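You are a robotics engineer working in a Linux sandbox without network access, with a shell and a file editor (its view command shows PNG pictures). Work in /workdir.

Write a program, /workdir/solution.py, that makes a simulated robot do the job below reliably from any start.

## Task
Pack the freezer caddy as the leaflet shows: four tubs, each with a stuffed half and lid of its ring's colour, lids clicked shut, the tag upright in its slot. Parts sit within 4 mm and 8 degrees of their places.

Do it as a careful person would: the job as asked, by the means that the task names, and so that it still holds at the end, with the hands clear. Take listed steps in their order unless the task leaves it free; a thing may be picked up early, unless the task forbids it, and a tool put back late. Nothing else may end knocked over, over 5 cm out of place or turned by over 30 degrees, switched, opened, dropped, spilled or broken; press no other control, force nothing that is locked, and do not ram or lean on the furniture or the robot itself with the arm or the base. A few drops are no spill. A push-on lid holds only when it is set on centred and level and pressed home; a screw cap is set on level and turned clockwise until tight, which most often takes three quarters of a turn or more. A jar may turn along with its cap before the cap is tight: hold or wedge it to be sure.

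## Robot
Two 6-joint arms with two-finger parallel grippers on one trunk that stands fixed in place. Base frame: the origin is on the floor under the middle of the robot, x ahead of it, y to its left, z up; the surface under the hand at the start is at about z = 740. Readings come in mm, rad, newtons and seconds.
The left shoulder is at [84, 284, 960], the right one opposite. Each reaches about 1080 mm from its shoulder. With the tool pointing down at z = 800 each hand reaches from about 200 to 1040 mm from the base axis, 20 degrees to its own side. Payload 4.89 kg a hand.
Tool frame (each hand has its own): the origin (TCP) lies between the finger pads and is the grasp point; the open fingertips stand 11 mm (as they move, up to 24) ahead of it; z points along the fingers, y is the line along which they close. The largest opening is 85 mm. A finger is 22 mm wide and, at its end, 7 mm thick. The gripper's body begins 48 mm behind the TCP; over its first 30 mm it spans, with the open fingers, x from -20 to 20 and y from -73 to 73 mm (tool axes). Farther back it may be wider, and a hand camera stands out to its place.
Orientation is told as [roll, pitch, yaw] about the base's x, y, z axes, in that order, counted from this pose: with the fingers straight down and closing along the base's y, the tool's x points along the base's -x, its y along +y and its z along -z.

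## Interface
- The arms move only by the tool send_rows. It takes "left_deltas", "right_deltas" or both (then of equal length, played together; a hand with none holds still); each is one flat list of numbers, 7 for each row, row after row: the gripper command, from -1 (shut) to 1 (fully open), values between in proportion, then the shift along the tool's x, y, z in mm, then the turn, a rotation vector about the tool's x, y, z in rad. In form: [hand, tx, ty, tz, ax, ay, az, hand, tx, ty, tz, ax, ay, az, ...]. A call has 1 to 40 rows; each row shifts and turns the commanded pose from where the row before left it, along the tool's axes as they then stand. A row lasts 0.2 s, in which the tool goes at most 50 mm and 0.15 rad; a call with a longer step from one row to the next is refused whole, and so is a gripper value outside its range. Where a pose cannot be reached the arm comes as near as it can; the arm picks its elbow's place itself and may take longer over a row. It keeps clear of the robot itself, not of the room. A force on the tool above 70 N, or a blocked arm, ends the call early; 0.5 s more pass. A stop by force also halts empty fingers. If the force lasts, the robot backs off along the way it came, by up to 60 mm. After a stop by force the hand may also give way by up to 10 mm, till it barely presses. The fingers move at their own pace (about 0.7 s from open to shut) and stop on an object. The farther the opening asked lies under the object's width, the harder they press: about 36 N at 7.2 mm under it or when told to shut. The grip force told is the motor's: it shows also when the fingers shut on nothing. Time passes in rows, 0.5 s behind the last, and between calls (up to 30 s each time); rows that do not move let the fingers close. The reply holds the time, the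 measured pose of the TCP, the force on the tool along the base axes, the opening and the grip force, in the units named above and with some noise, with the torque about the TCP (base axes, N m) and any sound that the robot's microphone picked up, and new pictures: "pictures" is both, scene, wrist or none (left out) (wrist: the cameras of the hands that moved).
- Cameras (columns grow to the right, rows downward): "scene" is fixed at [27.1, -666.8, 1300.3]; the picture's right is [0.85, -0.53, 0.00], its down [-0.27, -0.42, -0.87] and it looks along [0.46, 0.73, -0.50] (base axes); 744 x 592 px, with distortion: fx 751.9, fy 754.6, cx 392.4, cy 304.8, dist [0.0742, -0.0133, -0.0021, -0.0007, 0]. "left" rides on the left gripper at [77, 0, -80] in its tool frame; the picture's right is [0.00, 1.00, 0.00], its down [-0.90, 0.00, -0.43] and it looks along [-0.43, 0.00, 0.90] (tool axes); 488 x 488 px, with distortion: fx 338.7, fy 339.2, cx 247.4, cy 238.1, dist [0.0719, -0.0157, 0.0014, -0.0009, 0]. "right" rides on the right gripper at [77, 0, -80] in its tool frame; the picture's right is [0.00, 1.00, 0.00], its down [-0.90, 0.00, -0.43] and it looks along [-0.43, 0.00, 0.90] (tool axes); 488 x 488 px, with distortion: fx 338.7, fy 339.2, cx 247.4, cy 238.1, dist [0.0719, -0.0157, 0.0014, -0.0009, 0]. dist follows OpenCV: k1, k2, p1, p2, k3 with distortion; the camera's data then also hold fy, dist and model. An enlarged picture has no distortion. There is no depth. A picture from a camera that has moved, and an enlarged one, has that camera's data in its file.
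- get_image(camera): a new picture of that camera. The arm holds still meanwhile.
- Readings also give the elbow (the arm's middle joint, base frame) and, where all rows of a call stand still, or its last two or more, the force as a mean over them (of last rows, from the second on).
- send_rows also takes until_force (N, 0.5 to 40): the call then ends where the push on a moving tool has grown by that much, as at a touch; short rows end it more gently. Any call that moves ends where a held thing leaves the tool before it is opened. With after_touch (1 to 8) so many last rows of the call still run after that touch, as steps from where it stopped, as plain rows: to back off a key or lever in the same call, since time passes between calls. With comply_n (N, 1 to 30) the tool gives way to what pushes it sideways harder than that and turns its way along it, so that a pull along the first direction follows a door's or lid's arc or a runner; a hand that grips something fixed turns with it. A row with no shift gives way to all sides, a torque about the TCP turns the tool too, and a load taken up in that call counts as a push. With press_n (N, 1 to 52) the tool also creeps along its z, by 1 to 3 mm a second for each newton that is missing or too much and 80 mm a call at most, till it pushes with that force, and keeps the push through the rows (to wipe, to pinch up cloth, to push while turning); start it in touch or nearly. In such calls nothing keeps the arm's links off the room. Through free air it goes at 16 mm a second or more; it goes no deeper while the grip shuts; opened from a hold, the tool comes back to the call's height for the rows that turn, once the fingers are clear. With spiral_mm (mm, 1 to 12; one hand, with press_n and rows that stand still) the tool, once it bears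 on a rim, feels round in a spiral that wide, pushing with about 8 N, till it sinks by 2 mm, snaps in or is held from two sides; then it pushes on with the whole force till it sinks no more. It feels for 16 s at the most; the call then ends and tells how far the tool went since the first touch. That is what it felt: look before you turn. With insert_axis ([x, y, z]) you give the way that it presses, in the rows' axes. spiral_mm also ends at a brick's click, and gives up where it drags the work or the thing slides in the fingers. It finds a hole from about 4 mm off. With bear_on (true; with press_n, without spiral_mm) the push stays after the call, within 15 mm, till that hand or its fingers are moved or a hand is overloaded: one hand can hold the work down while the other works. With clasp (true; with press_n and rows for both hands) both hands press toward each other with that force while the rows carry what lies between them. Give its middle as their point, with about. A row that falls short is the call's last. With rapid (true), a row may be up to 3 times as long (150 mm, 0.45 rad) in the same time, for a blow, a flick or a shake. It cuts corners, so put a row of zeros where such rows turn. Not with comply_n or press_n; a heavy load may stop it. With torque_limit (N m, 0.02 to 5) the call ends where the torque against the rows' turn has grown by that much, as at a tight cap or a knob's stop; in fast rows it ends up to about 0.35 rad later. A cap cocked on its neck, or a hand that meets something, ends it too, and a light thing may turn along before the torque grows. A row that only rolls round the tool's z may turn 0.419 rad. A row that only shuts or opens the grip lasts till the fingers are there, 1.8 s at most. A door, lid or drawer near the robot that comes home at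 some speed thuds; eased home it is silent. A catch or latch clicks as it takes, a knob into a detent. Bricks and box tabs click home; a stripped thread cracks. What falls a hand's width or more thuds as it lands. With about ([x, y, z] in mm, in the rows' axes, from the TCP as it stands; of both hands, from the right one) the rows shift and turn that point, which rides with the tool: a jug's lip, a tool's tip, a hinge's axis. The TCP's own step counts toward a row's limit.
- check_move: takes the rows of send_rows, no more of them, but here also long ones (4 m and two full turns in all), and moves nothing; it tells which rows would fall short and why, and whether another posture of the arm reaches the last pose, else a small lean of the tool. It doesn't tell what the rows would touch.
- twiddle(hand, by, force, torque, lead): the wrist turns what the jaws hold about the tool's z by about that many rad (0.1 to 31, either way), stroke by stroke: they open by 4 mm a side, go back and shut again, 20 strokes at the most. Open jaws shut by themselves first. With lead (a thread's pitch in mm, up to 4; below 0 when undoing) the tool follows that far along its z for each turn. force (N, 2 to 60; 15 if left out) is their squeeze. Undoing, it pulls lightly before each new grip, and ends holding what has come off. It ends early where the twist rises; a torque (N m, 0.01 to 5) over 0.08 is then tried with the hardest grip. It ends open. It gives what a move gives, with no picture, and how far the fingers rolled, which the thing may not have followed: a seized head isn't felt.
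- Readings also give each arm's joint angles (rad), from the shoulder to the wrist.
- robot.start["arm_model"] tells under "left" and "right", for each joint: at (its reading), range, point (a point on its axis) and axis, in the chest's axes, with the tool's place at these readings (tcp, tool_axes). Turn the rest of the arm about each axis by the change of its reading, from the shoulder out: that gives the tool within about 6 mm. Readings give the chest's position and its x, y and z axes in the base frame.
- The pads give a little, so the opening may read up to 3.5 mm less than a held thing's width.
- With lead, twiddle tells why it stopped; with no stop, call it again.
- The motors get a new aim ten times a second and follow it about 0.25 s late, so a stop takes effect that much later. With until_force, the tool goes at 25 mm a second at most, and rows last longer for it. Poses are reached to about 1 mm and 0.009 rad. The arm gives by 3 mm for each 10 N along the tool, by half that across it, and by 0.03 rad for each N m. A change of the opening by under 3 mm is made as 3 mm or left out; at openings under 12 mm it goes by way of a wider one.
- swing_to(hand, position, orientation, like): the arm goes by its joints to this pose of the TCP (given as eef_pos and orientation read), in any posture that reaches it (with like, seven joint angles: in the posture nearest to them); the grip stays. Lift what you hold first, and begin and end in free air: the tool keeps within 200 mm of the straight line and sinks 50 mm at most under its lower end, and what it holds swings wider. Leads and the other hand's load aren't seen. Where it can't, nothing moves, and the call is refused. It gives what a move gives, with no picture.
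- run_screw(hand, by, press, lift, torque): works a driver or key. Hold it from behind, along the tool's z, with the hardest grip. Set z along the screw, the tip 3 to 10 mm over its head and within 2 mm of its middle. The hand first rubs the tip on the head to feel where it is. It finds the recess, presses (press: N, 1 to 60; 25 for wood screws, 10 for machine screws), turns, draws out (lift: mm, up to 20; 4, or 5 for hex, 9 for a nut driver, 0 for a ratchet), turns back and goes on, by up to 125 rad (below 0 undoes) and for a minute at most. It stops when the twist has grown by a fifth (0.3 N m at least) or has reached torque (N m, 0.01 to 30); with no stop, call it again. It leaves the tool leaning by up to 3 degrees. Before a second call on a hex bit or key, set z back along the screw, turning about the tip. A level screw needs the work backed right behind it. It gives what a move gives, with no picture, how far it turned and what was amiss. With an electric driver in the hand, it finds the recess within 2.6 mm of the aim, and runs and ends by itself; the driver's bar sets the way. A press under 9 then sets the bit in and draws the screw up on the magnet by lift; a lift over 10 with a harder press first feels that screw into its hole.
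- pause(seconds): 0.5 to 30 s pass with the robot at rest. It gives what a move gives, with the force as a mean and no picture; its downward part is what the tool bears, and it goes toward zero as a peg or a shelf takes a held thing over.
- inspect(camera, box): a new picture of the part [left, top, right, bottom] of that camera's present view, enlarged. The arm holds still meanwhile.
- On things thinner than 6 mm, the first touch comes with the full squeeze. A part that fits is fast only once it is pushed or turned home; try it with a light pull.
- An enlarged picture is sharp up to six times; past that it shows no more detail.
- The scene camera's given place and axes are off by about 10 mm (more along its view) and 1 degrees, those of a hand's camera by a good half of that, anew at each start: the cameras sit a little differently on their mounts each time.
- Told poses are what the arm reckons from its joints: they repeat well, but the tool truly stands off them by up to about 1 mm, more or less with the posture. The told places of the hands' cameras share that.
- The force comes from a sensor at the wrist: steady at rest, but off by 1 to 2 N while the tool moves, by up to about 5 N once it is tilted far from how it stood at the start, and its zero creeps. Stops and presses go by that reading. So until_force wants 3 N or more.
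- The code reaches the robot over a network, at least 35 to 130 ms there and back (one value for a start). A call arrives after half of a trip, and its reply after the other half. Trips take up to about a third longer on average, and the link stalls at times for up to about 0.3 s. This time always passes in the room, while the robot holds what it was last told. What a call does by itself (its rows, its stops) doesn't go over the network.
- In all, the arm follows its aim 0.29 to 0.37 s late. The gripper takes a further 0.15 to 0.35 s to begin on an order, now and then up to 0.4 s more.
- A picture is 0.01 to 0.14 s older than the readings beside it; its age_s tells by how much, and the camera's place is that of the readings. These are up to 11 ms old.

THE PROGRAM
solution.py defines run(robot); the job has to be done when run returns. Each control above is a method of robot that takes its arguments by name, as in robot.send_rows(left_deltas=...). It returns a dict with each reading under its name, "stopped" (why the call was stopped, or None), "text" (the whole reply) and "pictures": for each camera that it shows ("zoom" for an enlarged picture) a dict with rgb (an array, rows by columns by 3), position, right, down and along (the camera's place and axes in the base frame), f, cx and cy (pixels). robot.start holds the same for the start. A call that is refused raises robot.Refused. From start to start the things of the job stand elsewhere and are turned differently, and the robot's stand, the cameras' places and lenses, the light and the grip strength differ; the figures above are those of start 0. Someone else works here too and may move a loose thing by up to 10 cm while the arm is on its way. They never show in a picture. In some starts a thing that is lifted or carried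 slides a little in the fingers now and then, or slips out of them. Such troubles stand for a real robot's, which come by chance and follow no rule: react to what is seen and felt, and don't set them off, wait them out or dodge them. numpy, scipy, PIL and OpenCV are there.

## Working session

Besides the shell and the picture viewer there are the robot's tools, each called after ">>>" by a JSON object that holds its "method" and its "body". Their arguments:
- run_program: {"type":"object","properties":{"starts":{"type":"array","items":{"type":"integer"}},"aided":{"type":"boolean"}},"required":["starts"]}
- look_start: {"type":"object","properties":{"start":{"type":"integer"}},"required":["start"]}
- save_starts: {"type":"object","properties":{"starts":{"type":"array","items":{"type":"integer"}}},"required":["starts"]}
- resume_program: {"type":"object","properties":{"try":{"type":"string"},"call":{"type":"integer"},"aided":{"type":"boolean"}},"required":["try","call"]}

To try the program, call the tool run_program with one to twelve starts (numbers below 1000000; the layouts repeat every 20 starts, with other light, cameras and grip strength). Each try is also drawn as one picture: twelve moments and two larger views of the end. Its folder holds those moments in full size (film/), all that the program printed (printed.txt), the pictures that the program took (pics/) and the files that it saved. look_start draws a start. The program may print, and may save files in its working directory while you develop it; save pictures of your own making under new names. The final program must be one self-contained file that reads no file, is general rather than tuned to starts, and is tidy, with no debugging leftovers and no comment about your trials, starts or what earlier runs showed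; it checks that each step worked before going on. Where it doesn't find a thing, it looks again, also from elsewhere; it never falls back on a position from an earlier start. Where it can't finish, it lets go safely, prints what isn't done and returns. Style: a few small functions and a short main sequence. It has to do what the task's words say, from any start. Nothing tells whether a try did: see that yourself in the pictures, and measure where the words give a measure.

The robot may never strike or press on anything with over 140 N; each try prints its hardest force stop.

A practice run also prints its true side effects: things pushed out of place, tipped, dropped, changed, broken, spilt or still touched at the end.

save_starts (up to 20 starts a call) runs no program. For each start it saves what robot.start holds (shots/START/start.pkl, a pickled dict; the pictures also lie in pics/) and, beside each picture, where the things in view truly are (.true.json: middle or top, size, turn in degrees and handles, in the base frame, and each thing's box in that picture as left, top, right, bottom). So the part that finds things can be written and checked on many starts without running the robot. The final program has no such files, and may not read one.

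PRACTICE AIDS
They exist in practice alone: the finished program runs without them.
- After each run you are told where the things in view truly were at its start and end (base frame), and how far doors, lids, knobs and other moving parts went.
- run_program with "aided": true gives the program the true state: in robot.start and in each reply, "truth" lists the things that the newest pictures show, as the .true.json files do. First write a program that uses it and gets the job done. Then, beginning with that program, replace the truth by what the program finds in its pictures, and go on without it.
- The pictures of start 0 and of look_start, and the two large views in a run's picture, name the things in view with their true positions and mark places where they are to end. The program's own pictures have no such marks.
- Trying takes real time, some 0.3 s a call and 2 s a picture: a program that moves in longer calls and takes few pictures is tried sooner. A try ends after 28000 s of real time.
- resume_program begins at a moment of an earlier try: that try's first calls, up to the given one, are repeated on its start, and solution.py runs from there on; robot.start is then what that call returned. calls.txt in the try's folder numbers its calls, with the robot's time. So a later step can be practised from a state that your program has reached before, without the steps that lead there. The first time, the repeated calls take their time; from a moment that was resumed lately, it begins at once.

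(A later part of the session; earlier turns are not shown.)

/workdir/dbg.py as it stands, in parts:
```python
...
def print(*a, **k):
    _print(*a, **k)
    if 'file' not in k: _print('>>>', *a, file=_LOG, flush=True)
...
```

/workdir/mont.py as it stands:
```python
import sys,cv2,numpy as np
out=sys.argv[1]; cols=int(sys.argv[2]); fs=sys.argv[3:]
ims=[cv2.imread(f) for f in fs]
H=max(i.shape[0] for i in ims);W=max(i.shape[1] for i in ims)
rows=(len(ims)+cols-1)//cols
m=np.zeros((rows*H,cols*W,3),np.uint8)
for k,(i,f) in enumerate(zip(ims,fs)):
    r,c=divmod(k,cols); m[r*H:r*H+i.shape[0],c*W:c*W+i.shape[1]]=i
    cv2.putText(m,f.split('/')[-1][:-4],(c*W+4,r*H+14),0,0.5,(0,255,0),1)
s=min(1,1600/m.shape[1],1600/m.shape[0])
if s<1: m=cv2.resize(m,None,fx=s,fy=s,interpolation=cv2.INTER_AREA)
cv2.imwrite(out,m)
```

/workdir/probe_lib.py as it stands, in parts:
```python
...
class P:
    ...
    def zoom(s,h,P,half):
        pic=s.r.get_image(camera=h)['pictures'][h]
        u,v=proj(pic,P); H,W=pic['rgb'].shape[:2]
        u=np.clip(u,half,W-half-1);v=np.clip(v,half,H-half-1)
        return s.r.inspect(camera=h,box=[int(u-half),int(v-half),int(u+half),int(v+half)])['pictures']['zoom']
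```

```bash
cd /workdir && python3 summ.py runs/013_start* | cut -c1-330 | grep -v "MOUNT\|pick2 tag\|is packed" | sed 's/pick1/p1/g;s/pick2/p2/g;s/examine/ex/g;s/line_up/lu/g'; grep -h MOUNT runs/013*/log.txt | awk '{print $NF}' | tr '\n' ' '
```

```text
== runs/013_start22
  min q: p1/tag=0.95 p2/tag=0.48 aim/caddy=0.46 ex/tag=0.97 p1/tub=0.87 p2/tub=0.05 ex/tub=0.84 p1/half=0.99 p2/half=0.74 aim/tub=0.6 lu/half=0.95 ex/half=0.95 p1/lid=1.0 p2/lid=0.81 lu/lid=0.58 ex/lid=0.71
  end: ta:0.8/0 tu:0.4 tu:0.7 tu:0.5 tu:1.0 ha:1.5/0 tu:1.3 ha:1.2/1 tu:0.3 ha:0.5/-0 tu:0.2 ha:1.3/1 tu:1.1 li:1.0 li:0.6 li:0.5 li:1.1 snaps 4 touches 15
  half grip 3.5 4.7
   42: >>> The tag did not go home; trying again.
   176: p2 tub d[-3.9, 1.5, 0.0] -0.0 q0.05
   177: >>> Missed the tub; looking again.
== runs/013_start25
  min q: p1/tag=0.96 p2/tag=0.44 aim/caddy=0.52 ex/tag=0.97 p1/tub=0.88 p2/tub=0.48 ex/tub=0.85 p1/half=0.98 p2/half=0.78 aim/tub=0.66 lu/half=0.94 ex/half=0.95 p1/lid=1.0 p2/lid=0.83 lu/lid=0.58 ex/lid=0.61
  end: ta:1.4/-0 tu:0.5 tu:1.0 tu:0.0 tu:0.9 ha:0.5/-2 tu:0.8 ha:1.9/-1 tu:1.6 ha:0.2/-0 tu:0.2 ha:0.8/2 tu:0.9 li:1.1 li:1.9 li:0.5 li:1.5 snaps 4 touches 13
  half grip 3.7 5.5
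== runs/013_start26
  min q: p1/tag=0.94 p2/tag=0.45 aim/caddy=0.47 ex/tag=0.97 p1/tub=0.85 p2/tub=0.43 ex/tub=0.82 p1/half=0.99 p2/half=0.7 aim/tub=0.67 lu/half=0.93 ex/half=0.96 p1/lid=1.0 p2/lid=0.81 lu/lid=0.55 ex/lid=0.7
  end: ta:1.0/-0 tu:1.1 tu:0.4 tu:0.4 tu:0.7 ha:0.9/0 tu:0.9 ha:1.3/1 tu:0.8 ha:0.4/-0 tu:0.5 ha:0.4/0 tu:0.1 li:1.5 li:0.6 li:1.3 li:0.3 snaps 4 touches 13
  half grip 3.8 5.2
== runs/013_start27
  min q: p1/tag=0.84 p2/tag=0.39 aim/caddy=0.46 ex/tag=0.96 p1/tub=0.8 p2/tub=0.52 ex/tub=0.7 p1/half=0.99 p2/half=0.71 aim/tub=0.51 lu/half=0.92 ex/half=0.9 p1/lid=1.0 p2/lid=0.82 lu/lid=0.48 ex/lid=0.68
  end: ta:1.5/0 tu:0.9 tu:1.0 tu:1.3 tu:0.9 ha:1.6/0 tu:1.0 ha:1.9/1 tu:1.5 ha:1.1/0 tu:1.3 ha:1.1/-1 tu:0.3 li:0.7 li:2.1 li:1.7 li:1.0 snaps 4 touches 13
  half grip 3.2 4.4
== runs/013_start28
  min q: p1/tag=0.96 p2/tag=0.47 aim/caddy=0.49 ex/tag=0.96 p1/tub=0.83 p2/tub=0.41 ex/tub=0.84 p1/half=0.98 p2/half=0.72 aim/tub=0.69 lu/half=0.94 ex/half=0.95 p1/lid=1.0 p2/lid=0.82 lu/lid=0.56 ex/lid=0.65
  end: ta:0.7/0 tu:0.9 tu:0.4 tu:0.6 tu:0.5 ha:0.8/-0 tu:0.5 ha:1.9/-1 tu:0.9 ha:1.6/0 tu:1.1 ha:0.4/1 tu:0.6 li:1.6 li:1.0 li:2.2 li:1.8 snaps 4 touches 13
  half grip 3.5 4.9
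== runs/013_start29
  min q: p1/tag=0.96 p2/tag=0.5 aim/caddy=0.53 ex/tag=0.96 p1/tub=0.84 p2/tub=0.47 ex/tub=0.81 p1/half=0.99 p2/half=0.75 aim/tub=0.67 lu/half=0.89 ex/half=0.96 p1/lid=1.0 p2/lid=0.82 lu/lid=0.59 ex/lid=0.67
  end: ta:0.4/-0 tu:0.4 tu:0.3 tu:1.4 tu:1.2 ha:0.1/-1 tu:0.2 ha:1.6/0 tu:1.1 ha:1.6/-0 tu:1.8 ha:1.5/1 tu:0.8 li:1.0 li:2.1 li:2.9 li:0.7 snaps 4 touches 13
  half grip 2.6 4.2
   65: l 100.3 lower<pick [577.3, 328.0, 817.9] [-0.09, -0.009, -0. ...  op 24.3 0.2 ['stopped in row 6 (left hand): the force on the tool changed by as much']
   66: >>> Missed the tub; looking again.
== runs/013_start30
  min q: p1/tag=0.96 p2/tag=0.41 aim/caddy=0.5 ex/tag=0.96 p1/tub=0.85 p2/tub=0.51 ex/tub=0.82 p1/half=0.98 p2/half=0.71 aim/tub=0.63 lu/half=0.91 ex/half=0.9 p1/lid=1.0 p2/lid=0.82 lu/lid=0.51 ex/lid=0.59
  end: ta:0.6/-0 tu:0.5 tu:1.4 tu:0.6 tu:1.7 ha:1.9/-2 tu:0.4 ha:1.9/-1 tu:1.6 ha:0.9/0 tu:0.3 ha:1.9/0 tu:1.6 li:2.2 li:2.5 li:1.0 li:1.8 snaps 4 touches 13
  half grip 4.1 5.4
== runs/013_start31
  min q: p1/tag=0.93 p2/tag=0.4 aim/caddy=0.5 ex/tag=0.96 p1/tub=0.86 p2/tub=0.56 ex/tub=0.87 p1/half=0.99 p2/half=0.71 aim/tub=0.66 lu/half=0.94 ex/half=0.95 p1/lid=1.0 p2/lid=0.82 lu/lid=0.58 ex/lid=0.71
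  end: ta:0.7/0 tu:0.4 tu:1.1 tu:0.2 tu:0.8 ha:1.3/1 tu:0.5 ha:1.3/1 tu:1.1 ha:1.1/1 tu:0.8 ha:1.5/0 tu:0.7 li:0.3 li:1.9 li:0.8 li:0.9 snaps 4 touches 13
  half grip 3.1 4.8
== runs/013_start32
  min q: p1/tag=0.89 p2/tag=0.29 aim/caddy=0.6 ex/tag=0.98 p1/tub=0.88 p2/tub=0.57 ex/tub=0.78 p1/half=1.0 p2/half=0.7 aim/tub=0.55 lu/half=0.94 ex/half=0.93 p1/lid=1.0 p2/lid=0.81 lu/lid=0.66 ex/lid=0.68
  end: ta:0.9/-0 tu:0.6 tu:1.1 tu:0.6 tu:1.1 ha:1.8/2 tu:0.9 ha:1.3/-1 tu:1.0 ha:0.9/-1 tu:0.5 ha:2.4/-1 tu:1.7 li:0.1 li:1.4 li:1.1 li:1.3 snaps 4 touches 13
  half grip 3.5 6.1
   181: lu half d[-0.0, 1.8, 0.9] -3.2 q0.94
== runs/013_start35
  min q: p1/tag=0.86 p2/tag=0.41 aim/caddy=0.56 ex/tag=0.96 p1/tub=0.86 p2/tub=0.44 ex/tub=0.84 p1/half=0.97 p2/half=0.69 aim/tub=0.64 lu/half=0.89 ex/half=0.93 p1/lid=1.0 p2/lid=0.82 lu/lid=0.51 ex/lid=0.63
  end: ta:0.6/0 tu:1.4 tu:1.3 tu:1.5 tu:1.6 ha:1.7/1 tu:1.6 ha:0.5/-1 tu:1.0 ha:2.3/-0 tu:2.2 ha:1.6/1 tu:1.3 li:2.1 li:1.7 li:1.8 li:1.4 snaps 4 touches 13
  half grip 3.6 4.5
   213: lu half d[0.6, 1.3, -3.2] -5.5 q0.92
   237: r 301.5 rise<pick [422.5, -187.0, 850.8] [-0.002, 0.0, -0.08 ...  op 49.3 0.0 ['stopped in row 4 (right hand): the held thing left the tool; the comma']
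   238: >>> Missed the half; looking again.
   249: r 318.0 rise<pick [421.5, -202.3, 850.1] [-0.003, -0.002, -0 ...  op 49.3 0.1 ['stopped in row 4 (right hand): the held thing left the tool; the comma']
   250: >>> Missed the half; looking again.
== runs/013_start36
  min q: p1/tag=0.92 p2/tag=0.36 aim/caddy=0.48 ex/tag=0.96 p1/tub=0.86 p2/tub=0.35 ex/tub=0.87 p1/half=0.95 p2/half=0.7 aim/tub=0.67 lu/half=0.81 ex/half=0.94 p1/lid=1.0 p2/lid=0.82 lu/lid=0.52 ex/lid=0.62
  end: ta:1.0/0 tu:1.2 tu:1.3 tu:1.2 tu:1.0 ha:1.7/-0 tu:1.4 ha:1.0/2 tu:1.3 ha:2.5/-1 tu:1.6 ha:1.9/0 tu:1.6 li:2.0 li:2.4 li:2.6 li:1.6 snaps 4 touches 13
  half grip 3.3 5.6
== runs/013_start37
  min q: p1/tag=0.92 p2/tag=0.46 aim/caddy=0.54 ex/tag=0.34 p1/tub=0.89 p2/tub=0.53 ex/tub=0.86 p1/half=0.99 p2/half=0.69 aim/tub=0.63 lu/half=0.94 ex/half=0.94 p1/lid=1.0 p2/lid=0.83 lu/lid=0.56 ex/lid=0.61
  end: ta:10.8/-0 ta:9.8/0 ta:0.9/0 tu:0.9 tu:0.4 tu:0.9 tu:0.7 ha:1.8/-0 tu:1.5 ha:1.6/2 tu:1.3 ha:0.9/1 tu:1.4 ha:1.6/0 tu:0.9 li:0.6 li:1.2 li:2.0 li:1.3 snaps 4 touches 27
  half grip 3.4 5.3
   41: >>> The tag did not go home; trying again.
   49: >>> The tag did not go home; trying again.
   59: >>> The tag did not go home; trying again.
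   67: >>> The tag did not go home; trying again.
   78: >>> The tag did not go home; trying again.
   88: >>> The tag did not go home; trying again.
   98: >>> The tag did not go home; trying again.
   102: r 143.9 lower<put_back [433.5, -233.6, 808.2] [-0.003, -0.00 ...  op 2.9 30.9 ['stopped in row 10 (right hand): the force on the tool changed by as mu']
   111: >>> The tag is not in its place yet; trying again.
   331: r 408.0 grip<pick [427.0, -159.9, 786.4] [0.003, 0.002, -0.0 ...  op 50.4 4.5 ['stopped in row 2 (right hand): the held thing left the tool; the comma']
0.24 0.24 0.26 0.23 0.24 0.24 0.23 0.23 0.26 0.24 0.23 0.24 0.23 0.25 0.25 0.23 0.24 0.24 0.26 0.26 0.25 0.24 0.22 0.24 
```

```bash
cd /workdir && sed -n 24,135p runs/013_start37/log.txt | grep -v "rise<\|line_up" | cut -c1-150; echo; sed -n 24,60p runs/013_start22/log.txt | grep -v "rise<" | cut -c1-150
```

```text
r 51.9 calibrate<survey [520.7, 69.4, 950.0] [0.0, 0.0, 1.501] e [0.0, -0.2, 0.0] F [0.2, -0.8, 0.5] op 85.2 0.0 
    MOUNT [-3.9, -2.0, 2.6] [0.18, 0.02, -0.05] [518.9, 90.6] 273.69 0.24
r 56.4 find<take [438.5, -239.3, 1120.0] [0.0, 0.005, 0.002] e [-0.4, 0.1, 0.0] F [0.3, -0.3, 0.7] op 85.2 0.1 
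    FIT 12 find<take tag [433.9, -234.0, 800.0] 2.9 d [1.6, 0.7, 0.0] 0.9 q 0.83
r 59.1 pick<take [434.5, -233.5, 866.4] [-0.002, -0.007, 0.047] e [0.6, 0.5, 0.4] F [0.7, 0.4, 0.8] op 24.8 0.1 
    FIT 13 pick<take tag [433.4, -233.6, 800.0] 3.1 d [-0.6, 0.4, 0.0] 0.2 q 0.94
r 60.3 pick<take [433.6, -233.5, 835.9] [0.004, 0.004, 0.056] e [0.2, 0.1, -0.1] F [-0.3, -0.4, 0.9] op 24.8 0.1 
r 62.7 lower<pick [433.1, -233.6, 800.8] [0.004, 0.004, 0.056] e [-0.5, -0.1, -0.2] F [0.2, 0.3, 0.5] op 24.8 0.0 
    FIT 14 pick<take tag [427.3, -234.3, 800.0] 3.2 d [-6.0, -0.7, 0.0] 0.1 q 0.46
r 64.3 grip<pick [433.1, -233.6, 800.8] [0.004, 0.004, 0.056] e [0.0, 0.0, 0.0] F [0.3, -0.3, 1.0] op 2.9 31.9 
r 70.7 aim<place [390.9, 137.6, 905.0] [-0.004, 0.0, 1.63] e [0.3, 0.1, 0.0] F [0.0, -1.2, 0.4] op 2.9 31.7 
    FIT 15 aim<place caddy [518.7, 90.8, 766.0] 273.7 d [-0.1, 0.2, 0.0] -0.0 q 1.0
r 75.3 lower<set_in [394.0, 83.5, 809.9] [-0.002, -0.001, 1.636] e [0.3, 0.6, 13.0] F [-0.3, 0.3, 1.9] op 2.9 32.0 ['stopped in row 7 (right hand): th
r 76.4 lower<set_in [394.1, 83.5, 809.8] [-0.002, -0.001, 1.636] e [0.1, 0.0, 12.9] F [0.5, 0.0, 1.7] op 2.9 31.6 ['stopped in row 3 (right hand): the
>>> The tag did not go home; trying again.
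r 79.5 aim<place [390.8, 137.5, 904.4] [-0.002, 0.002, 1.636] e [0.3, -0.2, -0.6] F [0.5, -1.0, 0.1] op 2.9 31.7 
    FIT 16 aim<place caddy [518.9, 90.6, 766.0] 273.7 d [0.1, -0.2, 0.0] -0.0 q 1.0
r 83.5 lower<set_in [394.3, 80.6, 826.4] [0.0, -0.004, 1.635] e [-0.2, 0.9, 29.5] F [1.0, 1.3, 0.5] op 2.9 31.7 ['stopped in row 4 (right hand): the f
r 84.6 lower<set_in [394.4, 80.6, 826.3] [0.0, -0.004, 1.635] e [0.1, 0.0, 29.4] F [0.6, 2.1, 0.8] op 2.9 31.6 ['stopped in row 3 (right hand): the fo
>>> The tag did not go home; trying again.
r 87.6 aim<place [389.9, 137.8, 904.3] [0.002, 0.004, 1.636] e [-0.7, 0.2, -0.7] F [0.8, -0.5, 0.0] op 2.9 31.3 
    FIT 17 aim<place caddy [518.7, 90.9, 766.0] 273.6 d [-0.2, 0.2, 0.0] -0.0 q 1.0
r 93.8 lower<set_in [394.3, 86.0, 827.5] [-0.001, -0.002, 1.635] e [0.2, 0.2, 30.4] F [0.8, -0.7, 1.2] op 2.9 31.3 ['stopped in row 3 (right hand): th
r 94.9 lower<set_in [394.5, 85.8, 827.1] [0.003, 0.003, 1.635] e [0.2, -0.2, 30.0] F [0.6, -0.4, 2.5] op 2.9 31.6 ['stopped in row 3 (right hand): the
>>> The tag did not go home; trying again.
r 98.0 aim<place [389.7, 138.2, 904.9] [0.003, 0.0, 1.635] e [-0.8, 0.3, -0.1] F [0.4, 0.2, -0.1] op 2.9 32.1 
    FIT 18 aim<place caddy [518.8, 90.7, 766.0] 273.7 d [0.1, -0.2, 0.0] 0.1 q 1.0
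r 101.9 lower<set_in [394.0, 76.9, 827.4] [-0.005, 0.0, 1.637] e [0.0, 0.2, 30.2] F [0.9, 0.3, 1.1] op 2.9 31.7 ['stopped in row 3 (right hand): the f
r 103.0 lower<set_in [394.2, 77.0, 826.8] [-0.005, -0.002, 1.637] e [0.2, 0.1, 29.6] F [0.4, -0.1, 0.6] op 2.9 31.6 ['stopped in row 3 (right hand): t
>>> The tag did not go home; trying again.
r 106.2 aim<place [390.6, 137.6, 904.5] [0.002, -0.005, 1.635] e [0.1, 0.1, -0.5] F [-0.1, -0.8, 1.5] op 2.9 31.5 
    FIT 19 aim<place caddy [519.1, 91.1, 766.0] 273.7 d [0.2, 0.4, 0.0] -0.0 q 1.0
r 113.4 lower<set_in [394.6, 89.1, 831.0] [0.002, 0.005, 1.635] e [0.1, 0.0, 33.9] F [-0.2, 0.0, 1.6] op 2.9 31.7 ['stopped in row 2 (right hand): the
r 114.5 lower<set_in [394.5, 90.0, 831.2] [0.005, 0.009, 1.635] e [-0.1, 0.9, 34.1] F [0.2, 0.3, 1.5] op 2.9 32.1 ['stopped in row 3 (right hand): the
>>> The tag did not go home; trying again.
r 117.3 aim<place [391.0, 138.1, 904.8] [0.0, 0.003, 1.635] e [0.2, 0.1, -0.2] F [0.0, 0.4, 0.6] op 2.9 31.9 
    FIT 20 aim<place caddy [518.7, 90.6, 766.0] 273.7 d [-0.4, -0.5, 0.0] -0.0 q 1.0
r 123.5 lower<set_in [394.4, 73.6, 829.7] [0.0, -0.009, 1.634] e [-0.4, -0.1, 31.6] F [0.7, 0.3, 0.3] op 2.9 31.1 ['stopped in row 3 (right hand): the
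r 124.6 lower<set_in [394.1, 73.3, 829.2] [0.0, -0.009, 1.634] e [-0.3, -0.3, 31.1] F [-0.1, 0.5, 1.2] op 2.9 32.0 ['stopped in row 3 (right hand): th
>>> The tag did not go home; trying again.
r 127.6 aim<place [389.8, 137.2, 905.0] [0.0, -0.009, 1.634] e [-0.6, -0.3, 0.0] F [0.4, -0.9, 0.1] op 2.9 31.7 
    FIT 21 aim<place caddy [518.9, 90.8, 766.0] 273.7 d [0.2, 0.2, 0.0] -0.0 q 1.0
r 133.7 lower<set_in [394.4, 91.5, 830.5] [0.004, 0.009, 1.637] e [0.7, -0.4, 32.9] F [0.4, -0.4, 0.3] op 2.9 31.4 ['stopped in row 3 (right hand): th
r 134.8 lower<set_in [393.7, 90.9, 829.6] [0.004, 0.003, 1.637] e [-0.7, -0.6, 32.0] F [0.5, 0.6, 1.8] op 2.9 31.7 ['stopped in row 3 (right hand): th
>>> The tag did not go home; trying again.
r 140.1 put_back<fill [433.0, -233.7, 903.4] [0.009, 0.002, 0.051] e [-0.4, -0.1, -1.6] F [0.3, 0.3, 0.1] op 2.9 32.2 
r 141.4 put_back<fill [433.1, -233.8, 845.8] [-0.003, 0.0, 0.05] e [-0.3, -0.2, -0.2] F [0.0, -0.1, 0.9] op 2.9 31.7 
r 143.9 lower<put_back [433.5, -233.6, 808.2] [-0.003, -0.002, 0.05] e [0.4, 0.2, 17.2] F [1.3, 0.6, 1.1] op 2.9 30.9 ['stopped in row 10 (right hand)
r 145.5 grip<let_go [433.3, -233.6, 808.2] [-0.003, 0.0, 0.05] e [-0.2, 0.0, 0.0] F [0.6, -0.2, 0.7] op 20.0 0.0 
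r 147.2 let_go<put_back [432.7, -234.1, 833.0] [-0.003, -0.002, 0.05] e [-0.6, -0.5, -0.2] F [0.2, 0.0, 0.9] op 20.0 0.0 
r 153.2 examine<fill [392.7, 93.0, 894.2] [0.0, 0.002, 1.637] e [-0.8, 0.2, -0.8] F [-0.1, -0.8, 0.2] op 20.0 0.1 
    FIT 22 examine<fill tag [398.2, 72.8, 804.0] 273.5 d [4.1, -10.0, 0.0] -0.2 q 0.34
r 154.4 examine<fill [390.9, 133.3, 895.0] [0.0, 0.002, 1.637] e [-0.0, 0.6, 0.0] F [0.1, -0.7, 0.8] op 20.0 0.0 
    FIT 23 examine<fill tag [384.8, 79.6, 804.0] 273.8 d [-9.3, -3.2, 0.0] 0.1 q 0.42
>>> The tag is not in its place yet; trying again.
r 159.1 find<take [437.7, -239.5, 1119.5] [0.003, 0.003, -0.004] e [-1.2, -0.3, -0.5] F [0.7, 0.1, 0.2] op 20.0 0.0 
    FIT 24 find<take tag [433.9, -234.4, 800.0] 2.9 d [0.9, 0.1, 0.0] 0.9 q 0.82
r 161.9 pick<take [434.7, -234.7, 865.6] [0.002, 0.0, 0.052] e [0.8, -0.3, -0.4] F [0.1, 0.0, 0.7] op 24.8 0.0 
    FIT 25 pick<take tag [434.1, -234.4, 800.0] 3.4 d [0.2, 0.0, 0.0] 0.5 q 0.92
r 163.1 pick<take [434.5, -234.3, 836.2] [-0.003, -0.004, 0.059] e [0.4, 0.1, 0.2] F [0.5, 0.2, 0.9] op 24.8 0.0 
r 165.6 lower<pick [434.5, -234.7, 801.2] [-0.003, -0.004, 0.059] e [0.0, -0.4, 0.2] F [0.4, -0.1, 1.1] op 24.8 0.1 
    FIT 26 pick<take tag [429.2, -235.3, 800.0] 1.5 d [-4.9, -0.9, 0.0] -1.9 q 0.46
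r 167.4 grip<pick [434.5, -234.1, 801.0] [0.002, -0.003, 0.056] e [0.0, 0.6, -0.2] F [0.4, 2.5, 0.9] op 3.2 32.2 
r 173.8 aim<place [390.7, 138.0, 904.6] [0.002, 0.0, 1.634] e [0.1, 0.3, -0.4] F [0.0, 0.1, 0.8] op 2.9 32.0 
    FIT 27 aim<place caddy [518.6, 90.7, 766.0] 273.7 d [-0.3, -0.1, 0.0] 0.0 q 1.0
r 178.7 lower<set_in [394.2, 82.6, 805.0] [0.0, 0.0, 1.641] e [0.0, 0.0, 7.2] F [0.1, 0.0, 2.4] op 2.9 31.3 ['stopped in row 8 (right hand): the force
r 179.8 press<set_in [394.3, 82.6, 804.8] [0.0, -0.002, 1.641] e [0.1, 0.0, 3.3] F [-1.1, -1.7, 8.3] op 2.9 31.8 
r 180.9 press<set_in [394.4, 82.9, 804.7] [0.002, -0.002, 1.641] e [0.1, 0.3, 3.4] F [-2.8, -3.5, 17.9] op 2.9 31.9 
r 182.1 press<set_in [394.4, 83.1, 804.8] [0.002, -0.002, 1.639] e [0.0, 0.2, -5.4] F [-0.6, -0.9, 4.4] op 2.9 31.6 
r 183.8 grip<let_go [394.2, 83.0, 803.6] [0.002, -0.002, 1.641] e [-0.2, -0.1, -1.2] F [0.0, -0.4, 0.5] op 20.0 0.1 
r 185.5 let_go<place [394.3, 83.1, 828.0] [0.0, -0.002, 1.639] e [0.1, 0.1, -0.6] F [0.9, -0.1, 0.1] op 20.0 0.0 

r 51.8 calibrate<survey [491.2, 93.8, 949.3] [0.003, 0.002, 1.497] e [0.7, -0.5, -0.7] F [-0.5, 0.1, -0.4] op 85.1 0.1 
    MOUNT [1.6, 4.0, 1.3] [-0.64, 0.45, 0.09] [499.0, 124.0] 269.49 0.24
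r 56.2 find<take [418.7, -206.6, 1119.0] [0.003, -0.005, -0.002] e [-0.3, -0.6, -1.0] F [0.2, 0.4, -0.4] op 85.1 0.1 
    FIT 12 find<take tag [384.0, -188.1, 800.0] 1.8 d [0.2, 0.4, 0.0] -0.2 q 0.93
r 59.1 pick<take [383.4, -187.7, 865.4] [0.0, 0.001, 0.038] e [-0.6, 0.4, -0.6] F [-0.5, -0.3, 0.5] op 25.2 0.0 
    FIT 13 pick<take tag [383.5, -188.4, 800.0] 0.8 d [-0.4, -0.3, 0.0] -1.0 q 0.95
r 60.5 pick<take [384.0, -188.7, 836.7] [0.002, 0.0, 0.009] e [0.5, -0.3, 0.7] F [-0.2, -0.1, 0.4] op 25.2 0.0 
r 61.6 pick<take [383.7, -188.5, 835.6] [0.002, 0.0, 0.018] e [0.2, -0.1, -0.4] F [0.2, -0.1, 0.5] op 25.2 0.2 
r 64.0 lower<pick [383.3, -187.9, 800.8] [0.002, 0.0, 0.018] e [-0.4, 0.6, -0.2] F [0.3, -0.6, 0.5] op 25.2 0.0 
    FIT 14 pick<take tag [377.6, -188.0, 800.0] 1.3 d [-6.0, 0.4, 0.0] 0.5 q 0.48
r 65.9 grip<pick [383.3, -187.9, 800.7] [0.002, 0.0, 0.018] e [0.0, 0.0, -0.1] F [0.1, -0.3, 0.3] op 2.9 35.1 
r 72.3 aim<place [374.2, 179.6, 903.0] [0.006, -0.002, 1.56] e [-0.2, -0.5, -2.0] F [0.2, -0.2, -0.2] op 2.9 34.5 
    FIT 15 aim<place caddy [499.0, 123.8, 766.0] 269.5 d [0.1, -0.2, 0.0] -0.0 q 1.0
r 73.8 line_up<place [374.6, 125.0, 880.9] [-0.005, 0.007, 1.558] e [0.6, 0.1, 0.9] F [0.5, 0.4, -0.1] op 2.9 34.0 
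r 75.2 line_up<place [374.2, 125.2, 830.6] [-0.003, -0.002, 1.567] e [0.2, 0.3, -0.4] F [-0.2, 0.0, 0.3] op 2.9 34.4 
r 76.7 lower<set_in [374.3, 125.2, 820.9] [-0.005, -0.002, 1.567] e [0.1, 0.0, 24.3] F [-0.1, -1.0, 1.5] op 2.9 34.3 ['stopped in row 4 (right hand): 
r 77.8 lower<set_in [374.5, 125.0, 820.3] [-0.005, -0.002, 1.567] e [0.2, -0.2, 23.7] F [-0.2, -0.1, -0.2] op 2.9 34.4 ['stopped in row 3 (right hand)
>>> The tag did not go home; trying again.
r 81.0 aim<place [374.6, 180.2, 905.4] [0.005, -0.002, 1.559] e [0.1, 0.3, 0.4] F [-0.4, -0.4, 0.4] op 2.9 34.4 
    FIT 16 aim<place caddy [498.9, 124.0, 766.0] 269.5 d [-0.1, 0.2, 0.0] -0.0 q 1.0
r 82.5 line_up<place [374.2, 121.9, 880.0] [-0.003, 0.003, 1.559] e [0.3, -0.2, 0.0] F [-0.4, 0.3, 0.1] op 2.9 34.4 
r 83.9 line_up<place [373.9, 122.1, 831.1] [0.0, -0.002, 1.567] e [0.0, -0.0, 0.1] F [-0.5, 0.0, 0.2] op 2.9 34.7 
r 86.0 lower<set_in [374.3, 122.5, 804.7] [0.0, 0.0, 1.567] e [0.4, 0.4, 7.6] F [-0.3, -0.1, 1.8] op 2.9 34.8 ['stopped in row 8 (right hand): the for
r 87.2 press<set_in [374.3, 122.6, 804.7] [0.0, 0.0, 1.567] e [0.0, 0.1, 3.5] F [-1.0, -1.1, 7.6] op 2.9 34.6 
r 88.4 press<set_in [374.6, 122.8, 804.6] [0.0, 0.0, 1.567] e [0.3, 0.2, 3.4] F [-2.0, -2.9, 16.8] op 2.9 34.4 
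r 89.5 press<set_in [374.7, 123.0, 804.7] [0.0, 0.0, 1.567] e [0.1, 0.2, -5.4] F [-0.7, -0.8, 5.7] op 2.9 34.3 
r 91.5 grip<let_go [374.6, 123.0, 804.7] [0.0, -0.002, 1.567] e [-0.1, 0.0, 0.0] F [-0.5, -0.3, 0.5] op 20.0 0.1 
r 93.3 let_go<place [374.2, 122.0, 827.8] [0.0, -0.002, 1.567] e [-0.4, -1.0, -1.9] F [-0.1, 0.0, -0.3] op 20.0 0.1 
r 97.3 examine<fill [373.2, 135.0, 894.6] [0.0, -0.002, 1.56] e [-0.8, -0.1, -0.4] F [0.1, -0.7, 0.5] op 20.0 0.1 
    FIT 17 examine<fill tag [374.1, 124.3, 804.0] 269.6 d [0.2, -0.8, 0.0] 0.2 q 0.97
r 102.0 find<take [420.4, -205.9, 1120.5] [-0.002, -0.003, 0.002] e [1.5, 0.1, 0.5] F [0.4, -0.1, -0.3] op 20.0 0.1 
```

```bash
cd /workdir && sed -n 228,268p runs/013_start35/log.txt | cut -c1-220; sed -n 58,80p runs/013_start29/log.txt | grep -v take\<fill | cut -c1-170; grep -h "grip<pick" runs/01[123]*/log.txt | awk '{for(i=1;i<=NF;i++) if($i=="op" && $(i+1)>45) printf "%s/%s ", $(i+1),$(i+2)}'
```

```text
l 289.9 park<change_arms [579.3, 433.7, 1180.6] [0.003, 0.003, 0.009] e [-0.0, 1.0, 0.6] F [0.6, -0.3, -0.1] op 53.1 0.1 
r 291.6 find<take [480.3, -297.5, 1119.9] [0.002, 0.0, 0.0] e [1.0, 0.6, -0.1] F [0.0, 0.0, 0.4] op 20.0 0.1 
    FIT 53 find<take half [422.1, -186.3, 773.0] -5.2 d [-0.6, 1.4, 0.0] -5.2 q 0.9
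    FIT 53 find<take half [617.9, -16.6, 773.0] -87.1 d [0.2, 0.1, 0.0] 2.9 q 0.89
r 294.4 pick<take [422.3, -187.1, 851.2] [-0.002, 0.0, -0.089] e [0.2, -0.8, 0.2] F [-0.6, 0.7, 0.7] op 66.4 0.1 
    FIT 54 pick<take half [422.8, -186.8, 773.0] -5.2 d [0.7, -0.4, 0.0] -0.0 q 0.99
r 295.7 pick<take [422.5, -186.9, 821.1] [-0.002, 0.0, -0.089] e [-0.3, -0.1, 0.1] F [-0.3, -0.1, 0.5] op 66.4 0.0 
r 298.2 lower<pick [422.3, -186.9, 785.2] [-0.002, 0.0, -0.089] e [-0.2, 0.0, -0.8] F [-0.1, 0.6, 0.2] op 66.4 0.1 
    FIT 55 pick<take half [422.1, -186.7, 773.0] -4.3 d [-0.6, 0.0, 0.0] 0.9 q 0.69
r 299.9 grip<pick [422.3, -186.9, 785.5] [-0.002, 0.0, -0.089] e [0.0, 0.0, 0.3] F [0.1, 0.3, 1.3] op 50.8 4.1 
r 301.5 rise<pick [422.5, -187.0, 850.8] [-0.002, 0.0, -0.089] e [0.2, -0.1, -0.2] F [-0.2, 0.3, 0.2] op 49.3 0.0 ['stopped in row 4 (right hand): the held thing left the tool; the comma']
>>> Missed the half; looking again.
r 305.5 rise<find [421.9, -187.0, 904.8] [-0.002, 0.0, -0.089] e [-0.5, -0.1, -0.2] F [-0.4, 0.5, -0.3] op 49.3 0.1 
r 307.7 find<take [479.8, -298.2, 1120.6] [-0.002, -0.002, 0.002] e [0.5, -0.1, 0.6] F [-0.1, 0.4, -0.3] op 49.3 0.1 
    FIT 56 find<take half [421.6, -201.1, 773.0] -6.4 d [-0.5, 0.7, 0.0] -6.4 q 0.86
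    FIT 56 find<take half [618.1, -16.7, 773.0] -85.4 d [0.9, 0.6, 0.0] 4.6 q 0.89
r 310.5 pick<take [421.2, -200.1, 850.6] [0.002, 0.005, -0.117] e [-0.4, 1.0, -0.4] F [-0.5, -0.1, 0.6] op 66.4 0.0 
    FIT 57 pick<take half [421.8, -201.9, 773.0] -5.9 d [0.1, -0.9, 0.0] 0.5 q 0.97
r 311.8 pick<take [422.0, -202.2, 821.3] [-0.003, -0.002, -0.1] e [0.2, -0.3, 0.3] F [-0.3, 0.4, 0.5] op 66.4 0.0 
r 314.4 lower<pick [422.1, -201.7, 786.6] [-0.003, -0.002, -0.1] e [0.1, 0.5, 0.6] F [-0.4, 0.2, 0.6] op 66.4 0.1 
    FIT 58 pick<take half [421.5, -201.7, 773.0] -6.7 d [-0.2, 0.2, 0.0] -0.9 q 0.7
r 316.2 grip<pick [422.2, -201.7, 786.8] [-0.003, -0.002, -0.1] e [0.1, 0.0, 0.2] F [0.0, 0.6, 1.5] op 50.8 3.9 
r 318.0 rise<pick [421.5, -202.3, 850.1] [-0.003, -0.002, -0.1] e [-0.7, -0.6, -0.9] F [-0.7, 0.4, 0.1] op 49.3 0.1 ['stopped in row 4 (right hand): the held thing left the tool; the comma']
>>> Missed the half; looking again.
r 321.9 rise<find [421.3, -202.4, 904.7] [-0.003, -0.002, -0.1] e [-0.2, -0.2, -0.3] F [0.1, 0.2, -0.1] op 49.3 0.0 
r 324.0 find<take [479.5, -298.3, 1120.8] [0.005, 0.0, -0.003] e [0.2, -0.2, 0.8] F [-0.2, 0.5, -0.2] op 49.3 0.0 
    FIT 59 find<take half [421.6, -183.7, 773.0] -7.8 d [-0.1, 1.5, 0.0] -7.8 q 0.92
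    FIT 59 find<take half [617.7, -16.3, 773.0] -86.8 d [1.0, -0.6, 0.0] 3.2 q 0.89
r 326.9 pick<take [421.6, -185.5, 850.3] [-0.002, 0.0, -0.136] e [0.0, -1.8, -0.7] F [-0.3, 0.2, 0.2] op 66.4 0.1 
    FIT 60 pick<take half [422.1, -184.6, 773.0] -7.9 d [0.5, -0.9, 0.0] -0.1 q 0.99
r 328.1 pick<take [421.4, -184.0, 820.8] [-0.002, 0.002, -0.136] e [-0.7, 0.6, -0.2] F [-0.2, 0.1, 0.8] op 66.4 0.1 
r 329.3 pick<take [422.4, -184.9, 820.8] [-0.002, 0.0, -0.136] e [0.3, -0.3, -0.2] F [-0.5, 0.2, 0.6] op 66.4 0.0 
r 331.6 lower<pick [422.4, -184.7, 786.0] [-0.002, 0.0, -0.136] e [0.0, 0.2, 0.0] F [-0.8, 0.6, 1.0] op 66.4 0.0 
    FIT 61 pick<take half [421.8, -184.3, 773.0] -7.8 d [-0.3, 0.3, 0.0] 0.2 q 0.71
r 333.2 grip<pick [422.4, -184.7, 786.2] [-0.002, 0.0, -0.136] e [0.0, 0.0, 0.2] F [-0.5, 0.0, 1.8] op 50.8 3.7 
r 334.7 rise<pick [421.8, -185.0, 850.8] [-0.002, 0.0, -0.136] e [-0.6, -0.3, -0.2] F [-0.3, 0.1, -0.7] op 50.8 4.2 
r 336.3 rise<aim [422.1, -184.5, 905.0] [-0.002, 0.0, -0.136] e [0.3, 0.5, 0.0] F [-0.4, 0.4, -0.9] op 50.8 3.6 
r 340.0 aim<place [502.5, 140.3, 905.4] [-0.005, 0.0, 1.595] e [0.4, 0.1, 0.4] F [-0.3, 0.1, -1.0] op 50.8 4.1 
    FIT 62 aim<place tub [503.2, 87.3, 796.2] 271.7 d [-0.6, 2.1, 0.0] -0.0 q 0.85
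r 341.5 line_up<place [503.1, 86.9, 880.0] [0.004, 0.002, 1.602] e [-0.1, -0.4, 0.0] F [0.1, 0.4, -0.5] op 50.8 4.2 
r 342.6 line_up<place [503.5, 87.4, 845.8] [-0.002, -0.004, 1.602] e [0.3, 0.1, -0.2] F [-0.2, 0.2, -0.5] op 50.8 4.5 
l 97.4 pick<take [576.2, 327.1, 865.1] [-0.098, 0.004, -0.503] e [-0.2, -0.8, 0.1] F [-0.7, 0.1, 1.4] op 24.3 0.0 
    FIT 19 pick<take tub [555.4, 289.0, 795.2] 0.0 d [0.1, -0.3, 0.0] 0.0 q 0.84
l 98.6 pick<take [576.8, 328.0, 834.9] [-0.09, -0.009, -0.503] e [0.3, 0.4, -0.1] F [-0.6, 0.5, 1.2] op 24.3 0.1 
l 100.3 lower<pick [577.3, 328.0, 817.9] [-0.09, -0.009, -0.503] e [0.5, 0.0, 17.9] F [-0.3, 0.5, 1.3] op 24.3 0.2 ['stopped in row 6 (left hand): the force on the tool c
>>> Missed the tub; looking again.
l 102.0 rise<find [577.3, 327.3, 905.5] [-0.09, -0.009, -0.503] e [0.0, -0.7, 0.5] F [-0.3, 0.7, 0.8] op 24.3 0.1 
l 104.1 find<take [496.5, 341.7, 1120.6] [-0.002, 0.002, 0.0] e [1.4, 0.0, 0.6] F [-0.3, 0.2, 0.8] op 24.3 0.0 
    FIT 20 find<take tub [577.3, 268.8, 795.2] -0.0 d [0.1, 0.7, 0.0] -0.0 q 1.0
    FIT 20 find<take tub [558.4, 413.5, 795.2] 0.0 d [0.6, -0.1, 0.0] 0.0 q 1.0
    FIT 20 find<take tub [675.9, 286.0, 795.2] 0.0 d [1.1, -0.1, 0.0] 0.0 q 0.79
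    FIT 20 find<take tub [690.1, 421.0, 795.2] 0.0 d [1.9, 1.4, 0.0] 0.0 q 0.66
l 106.7 pick<take [576.3, 313.2, 864.2] [-0.092, 0.004, 0.005] e [-1.0, 0.4, -0.8] F [-0.9, 0.4, 1.5] op 24.3 0.0 
50.4/4.9 50.8/4.0 50.8/4.5 50.8/4.2 50.8/3.8 50.8/3.5 50.8/3.7 50.8/3.8 50.8/4.2 50.8/3.9 59.2/0.0 50.8/3.9 50.8/4.7 50.4/6.7 50.4/6.1 50.7/4.0 50.7/3.7 50.4/5.1 50.8/4.1 50.8/4.4 50.8/4.4 50.8/4.5 50.8/3.2 50.8/4.1 50.8/4.9 50.8/4.0 50.8/4.0 50.8/4.3 50.4/5.1 50.8/4.3 50.8/4.4 50.8/4.7 50.8/4.2 50.8/4.1 50.8/3.9 50.8/4.0 50.8/4.7 50.8/4.6 50.7/5.0 50.7/4.2 50.7/3.3 50.7/4.1 50.7/3.5 50.7/3.5 50.7/3.9 50.7/3.0 50.4/5.6 50.4/5.1 50.7/4.9 50.7/4.8 50.9/3.3 50.9/3.5 50.9/4.9 50.9/4.1 50.4/5.1 50.8/4.4 50.8/4.3 50.4/5.5 50.8/4.1 50.8/4.5 50.8/4.1 50.8/3.9 50.8/3.7 50.8/4.3 50.6/5.6 50.9/3.9 50.9/4.1 50.9/4.5 50.8/4.8 50.8/4.5 50.4/4.5 50.8/4.4 50.8/4.3 
```

```bash
cd /workdir && ls my | head -60; ls runs/00[2-8]*/pics | grep -i zoom | head; ls
```

```text
fix2.pkl
m1.png
m2.png
m3.png
mounts.pkl
scenes0.png
scenes12.png
scenes16.png
scenes4.png
scenes8.png
001_zoom.json
001_zoom.png
002_zoom.json
002_zoom.png
003_zoom.json
003_zoom.png
004_zoom.json
004_zoom.png
005_zoom.json
005_zoom.png
dbg.py
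ev0.py
ev1.py
ev2.py
ev3.py
ev4.py
ev5.py
ev6.py
ev7.py
ev8.py
ev9.py
gather.py
halves.py
main.py
mont.py
mot0.py
my
ov.py
pics
probe_lib.py
runs
see.py
sheet.py
shots
solution.py
start0
summ.py
t1.py
t2.py
t3.py
t4.py
vis0.py
```

```bash
cd /workdir && ls runs/00[2-8]*/pics/*zoom.png; python3 - <<'E'
import cv2,glob
fs=sorted(glob.glob('/workdir/runs/00[2-8]*/pics/*zoom.png'))
for f in fs: print(f,cv2.imread(f).shape)
E
python3 mont.py my/leaf.png 2 $(ls runs/00[2-8]*/pics/*zoom.png | head -4)
```

```text
runs/002_start2/pics/001_zoom.png
runs/002_start2/pics/002_zoom.png
runs/002_start2/pics/003_zoom.png
runs/002_start2/pics/004_zoom.png
runs/002_start2/pics/005_zoom.png
runs/002_start2/pics/006_zoom.png
runs/002_start2/pics/007_zoom.png
runs/002_start2/pics/008_zoom.png
runs/002_start2/pics/015_zoom.png
runs/004_start2/pics/006_zoom.png
runs/004_start2/pics/008_zoom.png
runs/004_start2/pics/012_zoom.png
runs/004_start2/pics/018_zoom.png
runs/004_start2/pics/020_zoom.png
runs/004_start2/pics/022_zoom.png
runs/004_start2/pics/027_zoom.png
runs/004_start2/pics/029_zoom.png
runs/007_start2/pics/008_zoom.png
runs/007_start2/pics/012_zoom.png
runs/007_start2/pics/015_zoom.png
runs/007_start2/pics/018_zoom.png
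runs/007_start2/pics/022_zoom.png
/workdir/runs/002_start2/pics/001_zoom.png (590, 744, 3)
/workdir/runs/002_start2/pics/002_zoom.png (590, 744, 3)
/workdir/runs/002_start2/pics/003_zoom.png (590, 744, 3)
/workdir/runs/002_start2/pics/004_zoom.png (590, 744, 3)
/workdir/runs/002_start2/pics/005_zoom.png (590, 744, 3)
/workdir/runs/002_start2/pics/006_zoom.png (590, 744, 3)
/workdir/runs/002_start2/pics/007_zoom.png (590, 744, 3)
/workdir/runs/002_start2/pics/008_zoom.png (590, 744, 3)
/workdir/runs/002_start2/pics/015_zoom.png (488, 488, 3)
/workdir/runs/004_start2/pics/006_zoom.png (488, 488, 3)
/workdir/runs/004_start2/pics/008_zoom.png (488, 488, 3)
/workdir/runs/004_start2/pics/012_zoom.png (488, 488, 3)
/workdir/runs/004_start2/pics/018_zoom.png (488, 488, 3)
/workdir/runs/004_start2/pics/020_zoom.png (488, 488, 3)
/workdir/runs/004_start2/pics/022_zoom.png (488, 488, 3)
/workdir/runs/004_start2/pics/027_zoom.png (488, 488, 3)
/workdir/runs/004_start2/pics/029_zoom.png (488, 488, 3)
/workdir/runs/007_start2/pics/008_zoom.png (488, 488, 3)
/workdir/runs/007_start2/pics/012_zoom.png (488, 488, 3)
/workdir/runs/007_start2/pics/015_zoom.png (488, 488, 3)
/workdir/runs/007_start2/pics/018_zoom.png (488, 488, 3)
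/workdir/runs/007_start2/pics/022_zoom.png (488, 488, 3)
```

View /workdir/my/leaf.png

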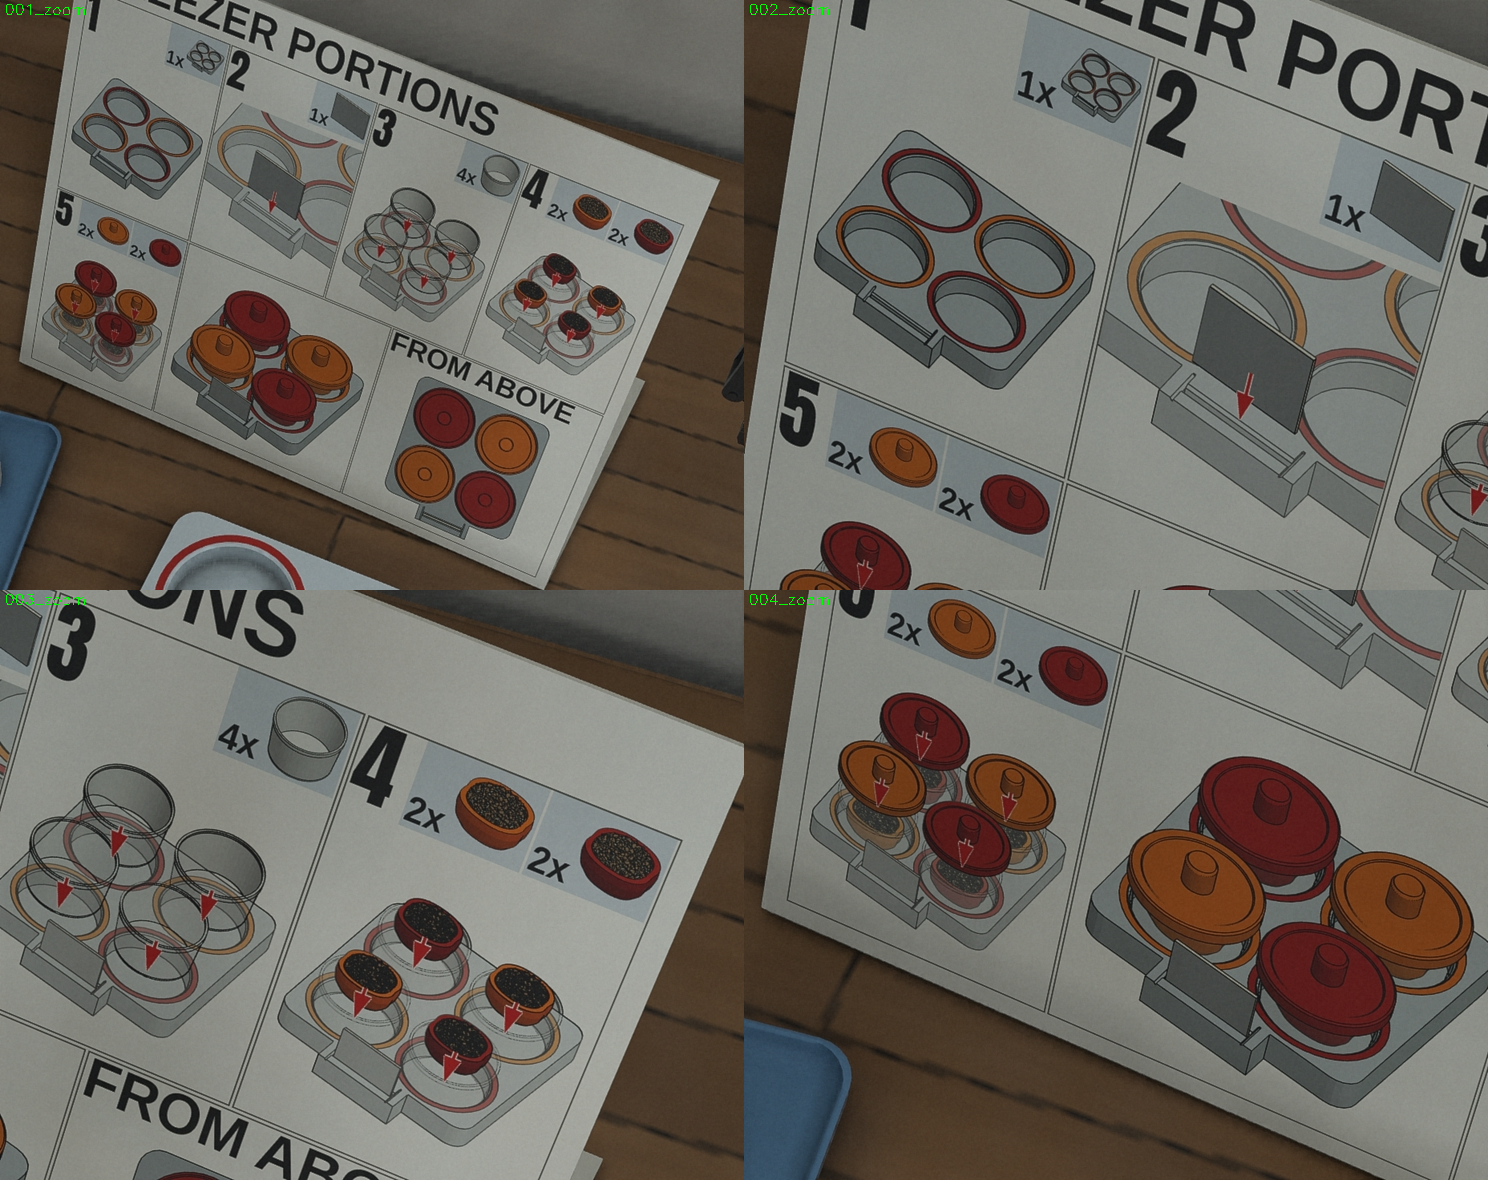

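```bash
cd /workdir && python3 - <<'E'
import cv2,glob,numpy as np
out=[]
for s in (22,30):
    fs=sorted(glob.glob(f'runs/013_start{s}/film/*.png'))
    for f in (fs[0],fs[-1]):
        im=cv2.imread(f); out.append(cv2.resize(im[230:592,150:650],None,fx=1.5,fy=1.5,interpolation=cv2.INTER_CUBIC))
cv2.imwrite('my/tagface.png',np.vstack([np.hstack(out[:2]),np.hstack(out[2:])]))
E
```

```text
(no output)
```

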